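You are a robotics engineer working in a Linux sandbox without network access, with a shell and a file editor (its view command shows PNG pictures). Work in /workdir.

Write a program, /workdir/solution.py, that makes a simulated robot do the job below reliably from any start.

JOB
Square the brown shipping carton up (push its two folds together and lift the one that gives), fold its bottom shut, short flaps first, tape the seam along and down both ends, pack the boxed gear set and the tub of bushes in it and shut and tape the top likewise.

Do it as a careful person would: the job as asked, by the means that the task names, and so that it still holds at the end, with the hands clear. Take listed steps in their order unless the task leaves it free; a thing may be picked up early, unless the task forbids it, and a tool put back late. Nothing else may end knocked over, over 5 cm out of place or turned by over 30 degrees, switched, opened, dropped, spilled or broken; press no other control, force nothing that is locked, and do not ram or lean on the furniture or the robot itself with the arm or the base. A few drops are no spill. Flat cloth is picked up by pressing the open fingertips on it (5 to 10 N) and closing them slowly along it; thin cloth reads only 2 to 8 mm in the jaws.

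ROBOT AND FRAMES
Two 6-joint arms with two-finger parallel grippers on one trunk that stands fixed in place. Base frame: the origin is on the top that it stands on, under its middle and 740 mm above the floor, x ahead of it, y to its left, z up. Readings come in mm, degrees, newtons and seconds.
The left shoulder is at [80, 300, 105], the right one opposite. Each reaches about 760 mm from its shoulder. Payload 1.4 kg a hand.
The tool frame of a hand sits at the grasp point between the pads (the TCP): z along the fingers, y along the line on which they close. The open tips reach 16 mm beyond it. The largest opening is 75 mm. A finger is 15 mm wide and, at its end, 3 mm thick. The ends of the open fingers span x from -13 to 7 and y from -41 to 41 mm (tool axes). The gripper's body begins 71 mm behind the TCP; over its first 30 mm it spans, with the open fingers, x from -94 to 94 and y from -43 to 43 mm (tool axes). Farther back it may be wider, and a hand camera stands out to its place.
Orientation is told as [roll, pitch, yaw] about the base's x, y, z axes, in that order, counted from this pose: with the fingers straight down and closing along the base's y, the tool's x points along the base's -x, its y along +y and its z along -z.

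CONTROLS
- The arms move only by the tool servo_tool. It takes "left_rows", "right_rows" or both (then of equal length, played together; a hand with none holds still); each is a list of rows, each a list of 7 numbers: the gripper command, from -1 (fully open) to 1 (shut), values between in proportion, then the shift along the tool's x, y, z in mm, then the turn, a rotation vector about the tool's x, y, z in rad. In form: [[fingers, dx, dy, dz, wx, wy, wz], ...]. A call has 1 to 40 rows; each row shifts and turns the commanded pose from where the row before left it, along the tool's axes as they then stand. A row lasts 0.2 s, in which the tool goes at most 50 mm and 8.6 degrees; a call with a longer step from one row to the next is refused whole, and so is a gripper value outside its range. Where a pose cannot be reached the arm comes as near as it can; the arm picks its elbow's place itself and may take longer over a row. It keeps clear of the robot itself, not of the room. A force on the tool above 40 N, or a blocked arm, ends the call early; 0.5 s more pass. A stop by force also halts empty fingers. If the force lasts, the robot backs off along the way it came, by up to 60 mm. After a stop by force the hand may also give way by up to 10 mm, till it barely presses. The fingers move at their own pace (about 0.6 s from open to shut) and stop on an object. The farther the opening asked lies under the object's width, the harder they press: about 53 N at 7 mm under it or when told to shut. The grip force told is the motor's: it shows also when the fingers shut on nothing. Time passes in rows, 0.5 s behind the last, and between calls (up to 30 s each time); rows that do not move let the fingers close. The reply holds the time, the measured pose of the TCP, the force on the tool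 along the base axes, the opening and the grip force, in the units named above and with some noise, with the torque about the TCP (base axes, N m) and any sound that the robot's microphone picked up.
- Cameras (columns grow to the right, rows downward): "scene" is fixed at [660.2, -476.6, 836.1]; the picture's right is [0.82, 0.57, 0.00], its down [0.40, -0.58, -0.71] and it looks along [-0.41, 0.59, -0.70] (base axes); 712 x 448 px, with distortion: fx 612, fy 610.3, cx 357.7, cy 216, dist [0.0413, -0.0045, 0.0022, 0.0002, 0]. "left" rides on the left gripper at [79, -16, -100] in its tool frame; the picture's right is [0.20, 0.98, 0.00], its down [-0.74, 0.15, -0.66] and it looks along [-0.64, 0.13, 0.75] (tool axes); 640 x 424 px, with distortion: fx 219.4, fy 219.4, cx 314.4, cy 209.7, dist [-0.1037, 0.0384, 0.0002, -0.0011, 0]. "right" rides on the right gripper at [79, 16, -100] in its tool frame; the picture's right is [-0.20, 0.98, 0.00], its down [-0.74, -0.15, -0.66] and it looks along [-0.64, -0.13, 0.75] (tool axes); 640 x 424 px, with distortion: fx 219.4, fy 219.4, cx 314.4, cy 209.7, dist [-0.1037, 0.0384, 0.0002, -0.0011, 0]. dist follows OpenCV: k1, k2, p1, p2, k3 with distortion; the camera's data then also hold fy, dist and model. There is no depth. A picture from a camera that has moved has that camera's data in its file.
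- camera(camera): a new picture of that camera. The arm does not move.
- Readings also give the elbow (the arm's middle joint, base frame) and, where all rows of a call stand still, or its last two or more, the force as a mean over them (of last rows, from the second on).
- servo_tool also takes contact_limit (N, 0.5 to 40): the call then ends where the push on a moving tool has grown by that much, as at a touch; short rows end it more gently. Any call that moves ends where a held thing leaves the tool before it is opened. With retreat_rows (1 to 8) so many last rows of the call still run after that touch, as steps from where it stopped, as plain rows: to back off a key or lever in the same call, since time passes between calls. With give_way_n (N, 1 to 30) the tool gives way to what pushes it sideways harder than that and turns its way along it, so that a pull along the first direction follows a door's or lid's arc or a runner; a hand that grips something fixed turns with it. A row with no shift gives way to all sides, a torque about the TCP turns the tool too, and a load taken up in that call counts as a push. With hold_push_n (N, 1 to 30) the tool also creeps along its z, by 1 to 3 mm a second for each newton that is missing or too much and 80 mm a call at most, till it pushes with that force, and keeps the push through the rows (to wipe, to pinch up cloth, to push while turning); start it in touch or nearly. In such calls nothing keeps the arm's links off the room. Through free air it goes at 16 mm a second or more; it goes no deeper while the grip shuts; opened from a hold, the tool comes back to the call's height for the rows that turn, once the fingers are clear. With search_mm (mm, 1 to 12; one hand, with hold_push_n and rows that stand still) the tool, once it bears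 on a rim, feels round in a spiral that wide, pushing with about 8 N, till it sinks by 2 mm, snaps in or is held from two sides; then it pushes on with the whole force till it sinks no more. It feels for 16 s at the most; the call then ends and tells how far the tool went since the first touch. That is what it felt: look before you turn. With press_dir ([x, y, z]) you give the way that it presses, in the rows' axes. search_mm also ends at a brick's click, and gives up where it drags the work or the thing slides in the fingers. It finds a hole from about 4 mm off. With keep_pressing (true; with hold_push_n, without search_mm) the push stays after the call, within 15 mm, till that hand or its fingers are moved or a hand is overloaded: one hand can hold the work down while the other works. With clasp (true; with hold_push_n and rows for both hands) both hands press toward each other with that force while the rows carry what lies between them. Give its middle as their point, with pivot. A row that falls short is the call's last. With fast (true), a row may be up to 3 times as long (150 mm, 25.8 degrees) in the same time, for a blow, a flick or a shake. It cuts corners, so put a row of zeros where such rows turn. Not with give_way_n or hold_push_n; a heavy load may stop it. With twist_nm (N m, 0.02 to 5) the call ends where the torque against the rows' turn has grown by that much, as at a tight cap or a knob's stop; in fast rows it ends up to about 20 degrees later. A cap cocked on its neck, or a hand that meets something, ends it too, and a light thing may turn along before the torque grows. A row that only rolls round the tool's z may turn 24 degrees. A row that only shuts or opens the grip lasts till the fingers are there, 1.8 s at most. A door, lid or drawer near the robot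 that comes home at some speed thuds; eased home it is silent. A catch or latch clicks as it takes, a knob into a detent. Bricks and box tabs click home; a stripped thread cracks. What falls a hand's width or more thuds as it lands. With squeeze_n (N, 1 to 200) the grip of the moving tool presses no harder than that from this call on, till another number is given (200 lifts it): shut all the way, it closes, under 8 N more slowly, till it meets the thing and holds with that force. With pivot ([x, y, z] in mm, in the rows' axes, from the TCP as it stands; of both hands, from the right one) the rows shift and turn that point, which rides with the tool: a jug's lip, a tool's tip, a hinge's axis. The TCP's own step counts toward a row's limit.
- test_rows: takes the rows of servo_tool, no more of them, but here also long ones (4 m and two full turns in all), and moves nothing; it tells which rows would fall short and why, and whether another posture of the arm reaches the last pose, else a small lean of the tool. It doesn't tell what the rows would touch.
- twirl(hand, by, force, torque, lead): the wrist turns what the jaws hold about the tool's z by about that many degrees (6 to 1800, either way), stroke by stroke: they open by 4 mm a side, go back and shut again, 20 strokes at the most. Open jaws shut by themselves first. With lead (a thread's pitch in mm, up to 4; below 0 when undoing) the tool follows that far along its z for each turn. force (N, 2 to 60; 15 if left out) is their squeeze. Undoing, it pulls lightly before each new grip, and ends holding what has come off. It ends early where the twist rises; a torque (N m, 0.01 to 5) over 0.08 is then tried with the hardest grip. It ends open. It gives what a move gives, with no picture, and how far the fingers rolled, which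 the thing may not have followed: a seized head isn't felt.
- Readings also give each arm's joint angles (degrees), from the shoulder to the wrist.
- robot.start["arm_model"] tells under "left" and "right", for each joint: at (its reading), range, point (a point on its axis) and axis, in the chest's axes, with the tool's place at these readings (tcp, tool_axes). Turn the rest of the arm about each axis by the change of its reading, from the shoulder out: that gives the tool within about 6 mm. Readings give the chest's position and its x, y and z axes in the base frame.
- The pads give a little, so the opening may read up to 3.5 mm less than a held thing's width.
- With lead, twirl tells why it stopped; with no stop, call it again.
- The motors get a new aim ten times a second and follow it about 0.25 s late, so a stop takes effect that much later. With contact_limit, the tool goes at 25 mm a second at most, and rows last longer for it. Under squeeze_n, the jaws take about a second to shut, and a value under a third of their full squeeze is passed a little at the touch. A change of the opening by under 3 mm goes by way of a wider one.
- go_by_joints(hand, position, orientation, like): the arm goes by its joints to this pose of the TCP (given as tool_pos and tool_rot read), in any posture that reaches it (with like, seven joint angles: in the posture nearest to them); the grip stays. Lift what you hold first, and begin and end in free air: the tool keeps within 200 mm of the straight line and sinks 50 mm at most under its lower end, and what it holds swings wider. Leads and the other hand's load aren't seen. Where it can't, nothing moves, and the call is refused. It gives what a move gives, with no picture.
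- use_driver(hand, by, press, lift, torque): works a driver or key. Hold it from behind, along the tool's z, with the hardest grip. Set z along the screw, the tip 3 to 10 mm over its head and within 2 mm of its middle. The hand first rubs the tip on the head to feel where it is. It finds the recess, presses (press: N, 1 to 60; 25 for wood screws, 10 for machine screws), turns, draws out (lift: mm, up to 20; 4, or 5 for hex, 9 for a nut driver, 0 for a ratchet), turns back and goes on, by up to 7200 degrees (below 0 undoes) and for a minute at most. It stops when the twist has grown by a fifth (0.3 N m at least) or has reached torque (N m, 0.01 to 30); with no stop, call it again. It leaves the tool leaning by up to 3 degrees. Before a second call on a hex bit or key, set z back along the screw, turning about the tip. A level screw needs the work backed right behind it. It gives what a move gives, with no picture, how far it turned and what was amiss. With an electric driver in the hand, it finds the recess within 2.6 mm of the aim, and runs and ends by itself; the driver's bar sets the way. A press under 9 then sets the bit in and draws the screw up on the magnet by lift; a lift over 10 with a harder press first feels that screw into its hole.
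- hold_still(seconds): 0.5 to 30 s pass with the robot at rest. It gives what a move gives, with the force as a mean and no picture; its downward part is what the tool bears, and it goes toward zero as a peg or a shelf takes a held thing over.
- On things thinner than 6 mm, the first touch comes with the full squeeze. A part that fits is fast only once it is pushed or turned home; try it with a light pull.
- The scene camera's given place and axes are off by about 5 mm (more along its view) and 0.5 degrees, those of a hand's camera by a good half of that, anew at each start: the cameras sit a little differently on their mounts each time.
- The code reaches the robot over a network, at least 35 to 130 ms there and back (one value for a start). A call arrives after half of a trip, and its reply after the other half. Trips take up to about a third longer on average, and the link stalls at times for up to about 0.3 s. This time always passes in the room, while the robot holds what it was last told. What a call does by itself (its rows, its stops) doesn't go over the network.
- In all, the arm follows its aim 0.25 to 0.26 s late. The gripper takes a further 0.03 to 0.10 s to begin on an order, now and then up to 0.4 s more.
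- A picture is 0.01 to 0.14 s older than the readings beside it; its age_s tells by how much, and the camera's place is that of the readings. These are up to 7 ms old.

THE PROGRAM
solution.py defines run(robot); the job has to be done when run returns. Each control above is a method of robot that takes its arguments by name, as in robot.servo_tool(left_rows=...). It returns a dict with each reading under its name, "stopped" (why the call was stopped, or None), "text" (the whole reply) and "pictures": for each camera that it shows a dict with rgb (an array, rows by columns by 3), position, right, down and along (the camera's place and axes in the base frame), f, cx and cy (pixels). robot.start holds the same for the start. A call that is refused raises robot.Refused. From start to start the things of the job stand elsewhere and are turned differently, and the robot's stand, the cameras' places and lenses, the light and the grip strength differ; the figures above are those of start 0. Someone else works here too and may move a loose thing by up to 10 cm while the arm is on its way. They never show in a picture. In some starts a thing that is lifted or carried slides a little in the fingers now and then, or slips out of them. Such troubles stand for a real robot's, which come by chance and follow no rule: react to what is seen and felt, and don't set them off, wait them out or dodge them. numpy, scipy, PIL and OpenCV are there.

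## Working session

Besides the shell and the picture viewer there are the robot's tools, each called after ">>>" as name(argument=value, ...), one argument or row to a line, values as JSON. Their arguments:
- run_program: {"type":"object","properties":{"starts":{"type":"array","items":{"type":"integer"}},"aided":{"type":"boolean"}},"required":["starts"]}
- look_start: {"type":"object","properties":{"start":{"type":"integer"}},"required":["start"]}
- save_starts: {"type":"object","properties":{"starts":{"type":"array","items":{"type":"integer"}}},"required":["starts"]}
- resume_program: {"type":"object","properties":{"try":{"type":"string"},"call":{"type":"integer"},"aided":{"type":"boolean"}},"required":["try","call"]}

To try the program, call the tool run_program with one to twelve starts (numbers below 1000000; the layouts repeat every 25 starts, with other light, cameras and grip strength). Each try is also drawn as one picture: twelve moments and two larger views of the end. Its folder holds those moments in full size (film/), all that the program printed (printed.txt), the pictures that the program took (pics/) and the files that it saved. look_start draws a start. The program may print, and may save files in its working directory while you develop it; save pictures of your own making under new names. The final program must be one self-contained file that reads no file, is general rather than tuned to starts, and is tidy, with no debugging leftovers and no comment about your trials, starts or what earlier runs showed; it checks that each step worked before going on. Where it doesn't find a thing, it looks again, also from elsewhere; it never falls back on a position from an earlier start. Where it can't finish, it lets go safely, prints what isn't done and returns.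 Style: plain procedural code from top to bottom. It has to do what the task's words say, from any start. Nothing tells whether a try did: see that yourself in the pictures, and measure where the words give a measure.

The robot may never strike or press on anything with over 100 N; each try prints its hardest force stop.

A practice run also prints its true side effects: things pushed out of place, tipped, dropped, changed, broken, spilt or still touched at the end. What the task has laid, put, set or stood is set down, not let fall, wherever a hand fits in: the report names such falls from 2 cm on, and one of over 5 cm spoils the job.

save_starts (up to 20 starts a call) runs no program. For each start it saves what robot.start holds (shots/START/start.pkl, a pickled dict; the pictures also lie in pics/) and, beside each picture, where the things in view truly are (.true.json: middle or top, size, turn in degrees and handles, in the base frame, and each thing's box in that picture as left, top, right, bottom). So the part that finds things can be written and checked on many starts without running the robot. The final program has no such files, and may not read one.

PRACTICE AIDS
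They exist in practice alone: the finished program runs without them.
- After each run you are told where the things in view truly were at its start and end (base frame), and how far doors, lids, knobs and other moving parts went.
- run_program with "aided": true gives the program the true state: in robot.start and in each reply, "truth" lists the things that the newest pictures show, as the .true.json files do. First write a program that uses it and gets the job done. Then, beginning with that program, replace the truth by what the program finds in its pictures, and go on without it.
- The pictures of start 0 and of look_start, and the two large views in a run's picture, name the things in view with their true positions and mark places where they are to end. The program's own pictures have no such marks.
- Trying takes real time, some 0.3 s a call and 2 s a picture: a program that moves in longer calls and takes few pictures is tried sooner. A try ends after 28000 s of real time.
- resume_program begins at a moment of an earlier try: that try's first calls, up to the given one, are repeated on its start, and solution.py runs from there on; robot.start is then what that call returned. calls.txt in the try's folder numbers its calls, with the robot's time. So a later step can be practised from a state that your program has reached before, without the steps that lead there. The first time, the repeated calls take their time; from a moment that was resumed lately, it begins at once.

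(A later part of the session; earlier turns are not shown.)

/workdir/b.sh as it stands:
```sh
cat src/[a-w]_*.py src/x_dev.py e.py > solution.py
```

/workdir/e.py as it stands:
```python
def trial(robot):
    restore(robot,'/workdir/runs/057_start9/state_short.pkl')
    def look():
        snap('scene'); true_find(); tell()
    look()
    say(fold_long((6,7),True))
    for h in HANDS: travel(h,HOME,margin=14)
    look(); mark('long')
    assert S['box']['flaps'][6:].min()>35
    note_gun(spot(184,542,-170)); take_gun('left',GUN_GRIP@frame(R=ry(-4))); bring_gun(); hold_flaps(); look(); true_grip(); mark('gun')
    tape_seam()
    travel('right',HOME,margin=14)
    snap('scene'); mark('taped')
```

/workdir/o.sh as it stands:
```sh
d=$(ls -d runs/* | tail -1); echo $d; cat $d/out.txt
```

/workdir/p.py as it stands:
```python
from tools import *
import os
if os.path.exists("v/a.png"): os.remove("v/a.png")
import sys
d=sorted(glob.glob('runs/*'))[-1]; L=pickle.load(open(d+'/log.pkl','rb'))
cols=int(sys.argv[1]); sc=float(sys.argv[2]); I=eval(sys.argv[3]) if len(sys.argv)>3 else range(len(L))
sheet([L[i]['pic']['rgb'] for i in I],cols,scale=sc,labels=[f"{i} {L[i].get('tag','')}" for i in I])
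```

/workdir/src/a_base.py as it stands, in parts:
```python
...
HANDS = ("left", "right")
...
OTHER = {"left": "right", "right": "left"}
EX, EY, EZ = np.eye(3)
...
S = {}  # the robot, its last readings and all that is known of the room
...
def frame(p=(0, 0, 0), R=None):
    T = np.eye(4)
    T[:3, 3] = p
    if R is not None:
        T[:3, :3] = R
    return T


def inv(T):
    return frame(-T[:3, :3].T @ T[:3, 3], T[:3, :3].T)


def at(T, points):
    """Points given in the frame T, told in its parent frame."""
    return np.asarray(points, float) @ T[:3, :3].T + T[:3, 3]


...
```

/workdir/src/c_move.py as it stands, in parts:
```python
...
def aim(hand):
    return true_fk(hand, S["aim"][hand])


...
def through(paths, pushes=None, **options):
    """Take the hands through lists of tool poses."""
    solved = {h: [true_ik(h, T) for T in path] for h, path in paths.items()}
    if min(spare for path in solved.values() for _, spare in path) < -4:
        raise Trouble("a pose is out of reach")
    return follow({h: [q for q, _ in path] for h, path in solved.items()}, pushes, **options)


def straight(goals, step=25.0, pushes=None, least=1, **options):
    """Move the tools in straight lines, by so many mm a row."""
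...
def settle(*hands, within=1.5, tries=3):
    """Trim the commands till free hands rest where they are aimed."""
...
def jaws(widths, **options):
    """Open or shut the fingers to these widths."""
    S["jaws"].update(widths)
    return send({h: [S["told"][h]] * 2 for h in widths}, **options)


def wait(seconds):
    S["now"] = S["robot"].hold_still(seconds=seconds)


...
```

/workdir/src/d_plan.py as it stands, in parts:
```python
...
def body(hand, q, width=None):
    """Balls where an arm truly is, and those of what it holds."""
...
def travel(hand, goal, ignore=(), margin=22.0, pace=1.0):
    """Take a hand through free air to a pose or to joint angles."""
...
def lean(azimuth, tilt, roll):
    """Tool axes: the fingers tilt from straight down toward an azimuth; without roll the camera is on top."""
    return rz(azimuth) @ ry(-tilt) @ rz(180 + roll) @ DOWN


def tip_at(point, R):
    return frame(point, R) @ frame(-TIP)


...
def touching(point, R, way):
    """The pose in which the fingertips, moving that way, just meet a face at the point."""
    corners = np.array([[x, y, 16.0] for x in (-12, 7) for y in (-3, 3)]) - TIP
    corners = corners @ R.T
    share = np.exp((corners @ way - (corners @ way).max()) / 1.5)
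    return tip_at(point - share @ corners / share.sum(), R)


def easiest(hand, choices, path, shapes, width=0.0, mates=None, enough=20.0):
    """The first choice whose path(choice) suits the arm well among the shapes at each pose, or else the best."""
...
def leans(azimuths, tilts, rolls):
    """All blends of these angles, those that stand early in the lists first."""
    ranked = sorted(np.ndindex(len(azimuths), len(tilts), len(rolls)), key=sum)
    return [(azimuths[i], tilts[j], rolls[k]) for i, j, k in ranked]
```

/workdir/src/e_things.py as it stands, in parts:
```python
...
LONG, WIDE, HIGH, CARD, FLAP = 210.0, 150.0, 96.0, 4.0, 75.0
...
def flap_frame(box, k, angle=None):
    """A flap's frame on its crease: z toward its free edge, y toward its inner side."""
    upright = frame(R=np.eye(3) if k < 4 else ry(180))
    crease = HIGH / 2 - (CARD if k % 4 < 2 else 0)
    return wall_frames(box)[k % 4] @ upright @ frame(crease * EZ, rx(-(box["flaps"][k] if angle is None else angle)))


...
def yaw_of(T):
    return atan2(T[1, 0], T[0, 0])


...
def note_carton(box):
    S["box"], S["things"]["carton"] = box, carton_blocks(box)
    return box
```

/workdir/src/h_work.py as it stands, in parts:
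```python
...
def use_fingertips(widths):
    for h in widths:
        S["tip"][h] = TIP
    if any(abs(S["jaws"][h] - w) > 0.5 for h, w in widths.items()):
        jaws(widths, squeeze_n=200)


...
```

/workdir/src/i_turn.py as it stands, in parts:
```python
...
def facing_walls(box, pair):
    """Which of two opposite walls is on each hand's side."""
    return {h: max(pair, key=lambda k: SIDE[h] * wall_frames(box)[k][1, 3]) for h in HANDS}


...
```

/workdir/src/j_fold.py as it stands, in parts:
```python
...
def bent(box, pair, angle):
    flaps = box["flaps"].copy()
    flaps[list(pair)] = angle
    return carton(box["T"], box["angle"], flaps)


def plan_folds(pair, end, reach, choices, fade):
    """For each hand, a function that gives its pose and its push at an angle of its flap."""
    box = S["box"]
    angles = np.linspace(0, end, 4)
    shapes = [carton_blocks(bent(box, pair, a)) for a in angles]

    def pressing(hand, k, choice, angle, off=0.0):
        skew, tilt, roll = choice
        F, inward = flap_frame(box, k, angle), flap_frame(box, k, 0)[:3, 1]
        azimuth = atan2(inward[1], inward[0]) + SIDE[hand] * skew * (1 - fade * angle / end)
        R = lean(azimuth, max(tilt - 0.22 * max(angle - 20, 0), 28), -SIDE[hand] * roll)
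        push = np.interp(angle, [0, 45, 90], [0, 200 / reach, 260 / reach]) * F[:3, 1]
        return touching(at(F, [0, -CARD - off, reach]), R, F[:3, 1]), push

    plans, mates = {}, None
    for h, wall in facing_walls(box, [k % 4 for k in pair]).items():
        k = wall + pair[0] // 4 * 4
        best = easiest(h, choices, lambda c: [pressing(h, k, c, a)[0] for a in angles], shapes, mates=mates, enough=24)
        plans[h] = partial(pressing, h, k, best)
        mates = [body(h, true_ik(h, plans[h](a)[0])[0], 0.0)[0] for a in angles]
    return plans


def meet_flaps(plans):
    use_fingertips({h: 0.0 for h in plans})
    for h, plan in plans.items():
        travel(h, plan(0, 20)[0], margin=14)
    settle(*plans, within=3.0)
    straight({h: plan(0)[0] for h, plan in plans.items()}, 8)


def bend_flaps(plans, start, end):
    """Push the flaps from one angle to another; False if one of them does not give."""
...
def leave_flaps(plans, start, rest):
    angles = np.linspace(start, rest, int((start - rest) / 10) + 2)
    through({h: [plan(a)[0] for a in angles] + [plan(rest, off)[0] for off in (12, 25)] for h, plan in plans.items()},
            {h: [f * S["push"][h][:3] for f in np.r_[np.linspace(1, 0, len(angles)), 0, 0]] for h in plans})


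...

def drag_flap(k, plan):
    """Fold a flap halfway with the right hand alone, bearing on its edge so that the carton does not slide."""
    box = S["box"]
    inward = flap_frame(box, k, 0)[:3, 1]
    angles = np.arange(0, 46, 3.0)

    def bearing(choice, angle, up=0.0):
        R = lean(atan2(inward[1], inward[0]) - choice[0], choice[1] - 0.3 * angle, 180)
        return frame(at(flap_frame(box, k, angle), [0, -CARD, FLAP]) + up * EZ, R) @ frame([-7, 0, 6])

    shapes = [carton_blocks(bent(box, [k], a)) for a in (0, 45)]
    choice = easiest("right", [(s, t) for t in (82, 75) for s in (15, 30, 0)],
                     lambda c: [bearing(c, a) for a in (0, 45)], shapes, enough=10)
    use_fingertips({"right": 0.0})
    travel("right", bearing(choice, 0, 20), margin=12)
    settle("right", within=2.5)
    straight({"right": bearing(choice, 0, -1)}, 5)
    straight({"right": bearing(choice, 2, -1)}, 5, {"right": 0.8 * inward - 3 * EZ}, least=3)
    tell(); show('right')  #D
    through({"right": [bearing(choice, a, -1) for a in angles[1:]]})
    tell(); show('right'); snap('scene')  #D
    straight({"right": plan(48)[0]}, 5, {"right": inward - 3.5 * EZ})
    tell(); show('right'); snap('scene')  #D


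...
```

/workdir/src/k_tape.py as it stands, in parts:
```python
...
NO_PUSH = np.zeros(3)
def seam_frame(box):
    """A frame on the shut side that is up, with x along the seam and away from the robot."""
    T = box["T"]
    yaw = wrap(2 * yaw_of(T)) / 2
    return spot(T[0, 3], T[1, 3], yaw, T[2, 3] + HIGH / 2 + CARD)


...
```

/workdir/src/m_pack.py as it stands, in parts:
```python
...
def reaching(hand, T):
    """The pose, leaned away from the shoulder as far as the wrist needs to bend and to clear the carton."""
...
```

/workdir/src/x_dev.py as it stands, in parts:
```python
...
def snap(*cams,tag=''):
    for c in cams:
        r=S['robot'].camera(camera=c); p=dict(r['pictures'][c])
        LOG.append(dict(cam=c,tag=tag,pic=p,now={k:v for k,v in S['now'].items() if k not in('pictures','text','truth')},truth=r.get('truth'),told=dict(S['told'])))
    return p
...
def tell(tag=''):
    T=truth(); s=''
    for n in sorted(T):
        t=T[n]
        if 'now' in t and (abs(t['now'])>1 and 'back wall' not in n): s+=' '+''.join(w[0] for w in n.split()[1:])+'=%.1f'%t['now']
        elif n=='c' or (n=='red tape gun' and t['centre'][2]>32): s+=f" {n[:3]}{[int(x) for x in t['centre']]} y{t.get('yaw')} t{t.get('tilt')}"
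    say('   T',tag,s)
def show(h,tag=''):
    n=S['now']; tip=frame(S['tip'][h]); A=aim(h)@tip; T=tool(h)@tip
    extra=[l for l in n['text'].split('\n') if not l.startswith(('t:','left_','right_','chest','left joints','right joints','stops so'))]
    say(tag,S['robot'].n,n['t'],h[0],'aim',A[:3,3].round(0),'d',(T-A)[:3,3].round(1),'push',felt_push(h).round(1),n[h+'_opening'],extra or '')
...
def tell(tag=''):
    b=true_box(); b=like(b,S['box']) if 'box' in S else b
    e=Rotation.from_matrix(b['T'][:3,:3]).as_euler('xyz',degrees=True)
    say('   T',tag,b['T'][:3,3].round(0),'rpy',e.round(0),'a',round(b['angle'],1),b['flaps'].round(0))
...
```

View /workdir/v/a.png

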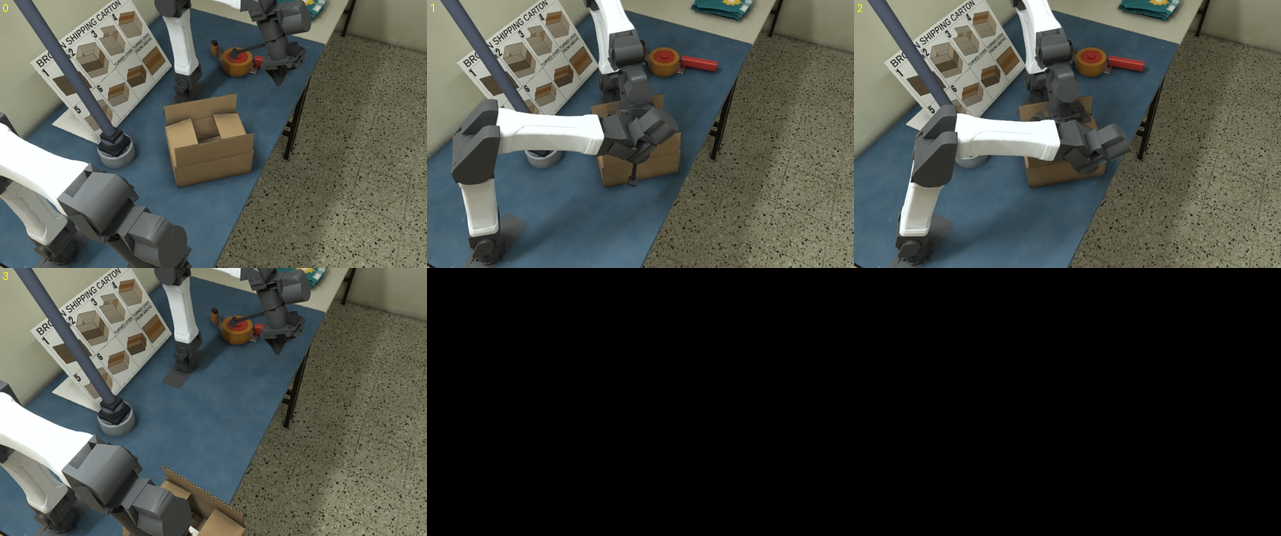

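```bash
cd /workdir && python3 - <<'E'
s=open('src/j_fold.py').read()
s=s[:s.index('def drag_flap(')]+'''def trap_short_flaps():
    """Hold both short flaps down with the left hand while the right hand turns its long flap over them."""
    box = S["box"]
    seam, k = seam_frame(box), facing_walls(box, (2, 3))["right"] + 4
    R = lean(yaw_of(seam) - 90, 20, 180)

    def pinching(tilt, angle, back=0.0):
        T = seam @ frame([-84, -(WIDE + CARD) / 2, FLAP - 14], lean(0, tilt, 180)) @ frame(-back * EZ)
        return flap_frame(box, k, angle) @ inv(flap_frame(box, k, 0)) @ T

    tilt = easiest("right", (55, 62, 48, 70), lambda t: [pinching(t, 0, 50), pinching(t, 0), pinching(t, 45)], [None] * 3)
    use_fingertips({"left": 75.0, "right": 45.0})
    travel("right", pinching(tilt, 0, 55), margin=12)
    settle("right", within=2.5)
    straight({"right": pinching(tilt, 0)}, 9)
    travel("left", reaching("left", tip_at(at(seam, [0, 20, 95]), R)), margin=12)
    straight({"left": tip_at(at(seam, [0, 18, 32]), R)}, 10)
    settle("left")
    straight({"left": tip_at(at(seam, [0, 18, -9]), R)}, 5, {"left": -2 * EZ})
    jaws({"right": 6.5})
    tell()  #D
    through({"right": [pinching(tilt, a) for a in np.linspace(3, 45, 13)]})
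    tell(); show('right'); snap('scene')  #D
    straight({"left": reaching("left", tip_at(at(seam, [15, 30, 100]), R))}, 12, {"left": NO_PUSH})
    note_carton(bent(bent(box, (4, 5), 88), [k], 38))


def fold_long(pair):
    """Fold both long flaps over the short ones."""
    choices = leans((0, 15, 30, 45, 60, -15), (60, 52, 68), (60, 90, 30, 180, 135))
    if pair[0] < 4:
        plans = plan_folds(pair, 92, 54, choices, 0.0)
        meet_flaps(plans)
        if not bend_flaps(plans, 0, 40):
            leave_flaps(plans, 30, 0)
            return False
        bend_flaps(plans, 40, 92)
    else:
        # The goods keep the short flaps from being overbent, so they stand in the long flaps' way.
        trap_short_flaps()
        plans = plan_folds(pair, 92, 56, choices, 0.0, ["left"], 45)
        meet_flaps(plans)
        bend_flaps(plans, 0, 92)
        straight({"left": aim("left")}, pushes={"left": -9 * EZ})
        snap('scene')  #D
        jaws({"right": 30.0})
        straight({"right": aim("right") @ frame(-55 * EZ)}, 10)
        tell()  #D
        k = facing_walls(S["box"], (2, 3))["right"] + 4
        note_carton(bent(bent(S["box"], pair, 90), [k], 15))
        right = plan_folds(pair, 92, 56, choices, 0.0, ["right"], 20)
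        meet_flaps(right)
        bend_flaps(right, 0, 92)
        plans.update(right)
    wait(15)
    tell()  #D
    leave_flaps(plans, 92, 40)
    note_carton(bent(bent(S["box"], pair, 48), [k - 2 for k in pair], 90))
    return True
'''
s=s.replace('def plan_folds(pair, end, reach, choices, fade):','def plan_folds(pair, end, reach, choices, fade, hands=HANDS, along=0.0):')
s=s.replace("touching(at(F, [0, -CARD - off, reach]), R, F[:3, 1]), push","touching(at(F, [0, -CARD - off, reach]) + along * seam_frame(box)[:3, 0], R, F[:3, 1]), push")
s=s.replace('''    plans, mates = {}, None
    for h, wall in facing_walls(box, [k % 4 for k in pair]).items():
        k = wall + pair[0] // 4 * 4
''','''    plans, busy = {}, OTHER[hands[0]]
    mates = None if busy in hands else [body(busy, S["aim"][busy])[0]] * len(angles)
    for h in hands:
        k = facing_walls(box, [k % 4 for k in pair])[h] + pair[0] // 4 * 4
''')
open('src/j_fold.py','w').write(s)
E
sed -i 's/fold_long((6,7),True)/fold_long((6,7))/' e.py; sh b.sh
```

```text
(no output)
```

>>> resume_program(
  try="057_start9",
  call=298,
  aided=true,
)

```text
start 9: the program ran to its end; ended at 811 s after 82 calls; force stops 0; side effects: order gun is still touched; picture: runs/059_start9/film.png
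truly, at the start (base frame, mm): brown shipping carton middle [215.0, 140.0, 2.0], turned 90.0 degrees; boxed gear set middle [346.0, -104.0, 18.0], turned 88.0 degrees; brown shipping carton inside top [257.0, 140.0, 79.0], turned 90.0 degrees; tub of bushes middle [132.0, -51.0, 19.0], turned 80.0 degrees; brown shipping carton back bottom flap middle [301.0, 290.0, 11.0], turned to 0.0 degrees (shut 90.0, open 0.0); blue plug middle [325.0, -444.0, 7.0], turned -90.0 degrees; brown shipping carton back wall middle [215.0, 290.0, 11.0], turned to 178.0 degrees (shut 90.0, open 0.0); brown shipping carton front bottom flap middle [301.0, 140.0, 2.0], turned to 0.0 degrees (shut 90.0, open 0.0); brown shipping carton left bottom flap middle [297.0, 110.0, 8.0], turned to 0.0 degrees (shut 90.0, open 0.0); blue plug middle [325.0, -496.0, 7.0], turned -90.0 degrees; brown shipping carton left wall middle [215.0, 110.0, 8.0], turned to 2.0 degrees (shut 90.0, open 0.0); brown shipping carton back top flap middle [129.0, 290.0, 11.0], turned to 0.0 degrees (shut 90.0, open 0.0); blue motor lead middle [201.0, -470.0, 3.0]; brown shipping carton front top flap middle [129.0, 140.0, 2.0], turned to 0.0 degrees (shut 90.0, open 0.0); brown shipping carton left top flap middle [133.0, 110.0, 8.0], turned to 0.0 degrees (shut 90.0, open 0.0); red tape gun middle [186.0, 541.0, 29.0], turned -170.0 degrees
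truly, at the end (base frame, mm): brown shipping carton middle [223.0, 170.0, 50.0], turned 23.0 degrees; red tape gun middle [442.0, 187.0, 205.0], turned -162.0 degrees; blue plug middle [325.0, -444.0, 7.0], turned -90.0 degrees; brown shipping carton right top flap middle [316.0, 126.0, 94.0], turned to 90.0 degrees (shut 90.0, open 0.0); brown shipping carton right wall middle [352.0, 141.0, 50.0], turned to 89.9 degrees (shut 90.0, open 0.0); blue plug middle [325.0, -496.0, 7.0], turned -90.0 degrees; blue motor lead middle [201.0, -470.0, 3.0]; brown shipping carton back top flap middle [268.0, 64.0, 98.0], turned to 90.1 degrees (shut 90.0, open 0.0); brown shipping carton front top flap middle [238.0, 135.0, 98.0], turned to 90.3 degrees (shut 90.0, open 0.0); brown shipping carton back wall middle [283.0, 29.0, 50.0], turned to 90.1 degrees (shut 90.0, open 0.0); brown shipping carton left top flap middle [190.0, 72.0, 94.0], turned to 90.0 degrees (shut 90.0, open 0.0); brown shipping carton left wall middle [155.0, 57.0, 50.0], turned to 89.9 degrees (shut 90.0, open 0.0)
truly, parts that move: brown shipping carton back bottom flap turns from 90 (shut) to 0 (open) degrees: 0 at the start, 0 to 0 on the way, 0 at the end; brown shipping carton back wall turns from 90 (shut) to 0 (open) degrees: 178 at the start, 90.1 to 178 on the way, 90.1 at the end; brown shipping carton front bottom flap turns from 90 (shut) to 0 (open) degrees: 0 at the start, 0 to 90 on the way, 90 at the end; brown shipping carton left bottom flap turns from 90 (shut) to 0 (open) degrees: 0 at the start, 0 to 0 on the way, 0 at the end; brown shipping carton left wall turns from 90 (shut) to 0 (open) degrees: 2 at the start, 2 to 89.9 on the way, 89.9 at the end; brown shipping carton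 back top flap turns from 90 (shut) to 0 (open) degrees: 0 at the start, 0 to 90.3 on the way, 90.1 at the end; brown shipping carton front top flap turns from 90 (shut) to 0 (open) degrees: 0 at the start, 0 to 90.3 on the way, 90.3 at the end; brown shipping carton left top flap turns from 90 (shut) to 0 (open) degrees: 0 at the start, 0 to 96.6 on the way, 90 at the end
```

```bash
cd /workdir && sh o.sh | cut -c1-200; python3 p.py 3 0.6
```

```text
runs/059_start9
   T  [249. 106.  50.] rpy [-180.   -0.   41.] a 89.9 [90. 90. 90. 90. 78. 79.  1.  0.]
easiest right -3 48
   T  [248. 106.  50.] rpy [-180.   -0.   41.] a 89.9 [90. 90. 90. 90. 96. 96.  1.  0.]
   T  [246. 110.  50.] rpy [-180.   -0.   39.] a 89.9 [90. 90. 90. 90. 97. 97.  1. 34.]
 308 653.5 r aim [218.  30. 138.] d [ 2.2 -4.1  3. ] push [-0.1  0.8 -0.1] 8.0 
easiest left 23 [-15  52  90]
bend 92 [14.]
   T  [262.  92.  49.] rpy [180.   0.  27.] a 89.9 [90. 90. 90. 90. 88. 88. 69. 38.]
   T  [258.  99.  49.] rpy [180.  -0.  23.] a 89.9 [90. 90. 90. 90. 89. 89. 85. 19.]
easiest right 25 [15 60 60]
bend 92 [-6.]
   T  [255. 104.  49.] rpy [180.   0.  22.] a 89.9 [90. 90. 90. 90. 90. 90. 90. 90.]
   T  [255. 104.  49.] rpy [180.   0.  22.] a 89.9 [90. 90. 90. 90. 90. 90. 90. 90.]
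True
   T  [255. 104.  49.] rpy [180.  -0.  22.] a 89.9 [90. 90. 90. 90. 87. 87. 53. 53.]
MARK long call 328 t 708.5
easiest right 78 [35 48]
   T  [255. 104.  49.] rpy [180.  -0.  22.] a 89.9 [90. 90. 90. 90. 90. 90. 88. 90.]
MARK gun call 344 t 741.8
   G centre [-1. -1. 29.] handle [-94. -19.  28.] torques [ 76.   4.  43.   0. -13.   3.]
   T  [255. 104.  49.] rpy [180.  -0.  22.] a 89.9 [90. 90. 90. 90. 90. 90. 88. 90.]
roll -121.0 -46.0 5 [-122.   -2.  -41.] [ 1.1 -1.  -1.8] 
roll -121.0 -46.0 5 [-117.   -1.  -42.] [ 5.8  0.8 -1.9] heard: rip
roll -119.45755656390165 -3 5 [-114.   -3.    1.] [4.7 3.  0.1] heard: rip, rip
   T  [255. 104.  49.] rpy [180.   0.  22.] a 89.9 [90. 90. 90. 90. 90. 90. 88. 90.]
roll -119.45755656390165 3 5 [-113.   -3.    5.] [-0.2  1.4  0.6] 
roll -119.45755656390165 23.0 5 [-115.   -0.   20.] [-0.7  1.7  1.4] 
roll -94.45755656390165 19.0 5 [-96.  -2.  23.] [ 0.1  0.5 -0.2] 
roll -94.45755656390165 12.0 5 [-91.   1.  13.] [ 0.8 -1.9 -8.3] 
   T  [255. 102.  49.] rpy [-180.   -0.   22.] a 89.9 [90. 90. 90. 90. 90. 90. 90. 90.]
roll 0 12.0 25 [-3.  0. 16.] [ 0.2  0.3 -6.5] heard: rip, rip, rip, rip, rip
roll 60 12.0 40 [49.  2. 17.] [ 0.4  0.1 -7.3] heard: rip, rip, rip
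easiest right 26 [45 35]
roll 60 12.0 42 [52.  2. 16.] [ 0.8  0.8 -5.6] 
roll 94.0 12.0 48 [83.  3. 17.] [ 1.1  0.9 -5.8] heard: rip, rip
roll 110.0 12.0 48 [94.  3. 17.] [ 1.   0.7 -6.5] heard: rip
roll 121.0 10.0 50 [118.   3.  12.] [-0.1 -0.6 -1.5] 
roll 127.0 -8 52 [125.   3.  -1.] [-0.7 -1.3 -2. ] heard: rip
roll 121.0 -8 52 [124.   3.  -0.] [-1.6 -1.7 -2.5] 
roll 121.0 -8 52 [122.   4.   0.] [-6.6 -4.1 -2.6] 
roll 121.0 -46.0 52 [123. -10.  -3.] [-9.6 -5.5 -9.4] 
   T  [255. 103.  49.] rpy [-180.    0.   22.] a 89.9 [90. 90. 90. 90. 90. 90. 90. 90.]
roll 121.0 -46.0 42 [121. -13.  -2.] [ -8.4  -2.8 -10. ] 
roll 121.0 -46.0 35 [120. -13.  -1.] [ -7.9  -3.  -12.7] 
roll 121.0 -46.0 28 [118. -13.   1.] [ -6.7  -2.4 -14.5] 
roll 121.0 -46.0 20 [115. -13.   2.] [ -4.8  -1.9 -16.8] 
roll 129.0 -46.0 20 [121. -16.   2.] [  1.    2.  -14.6] 
roll 146.0 -26.0 45 [136.   3. -23.] [ 0.2 -0.2 -1.1] 
MARK taped call 380 t 811.0
real 182
```

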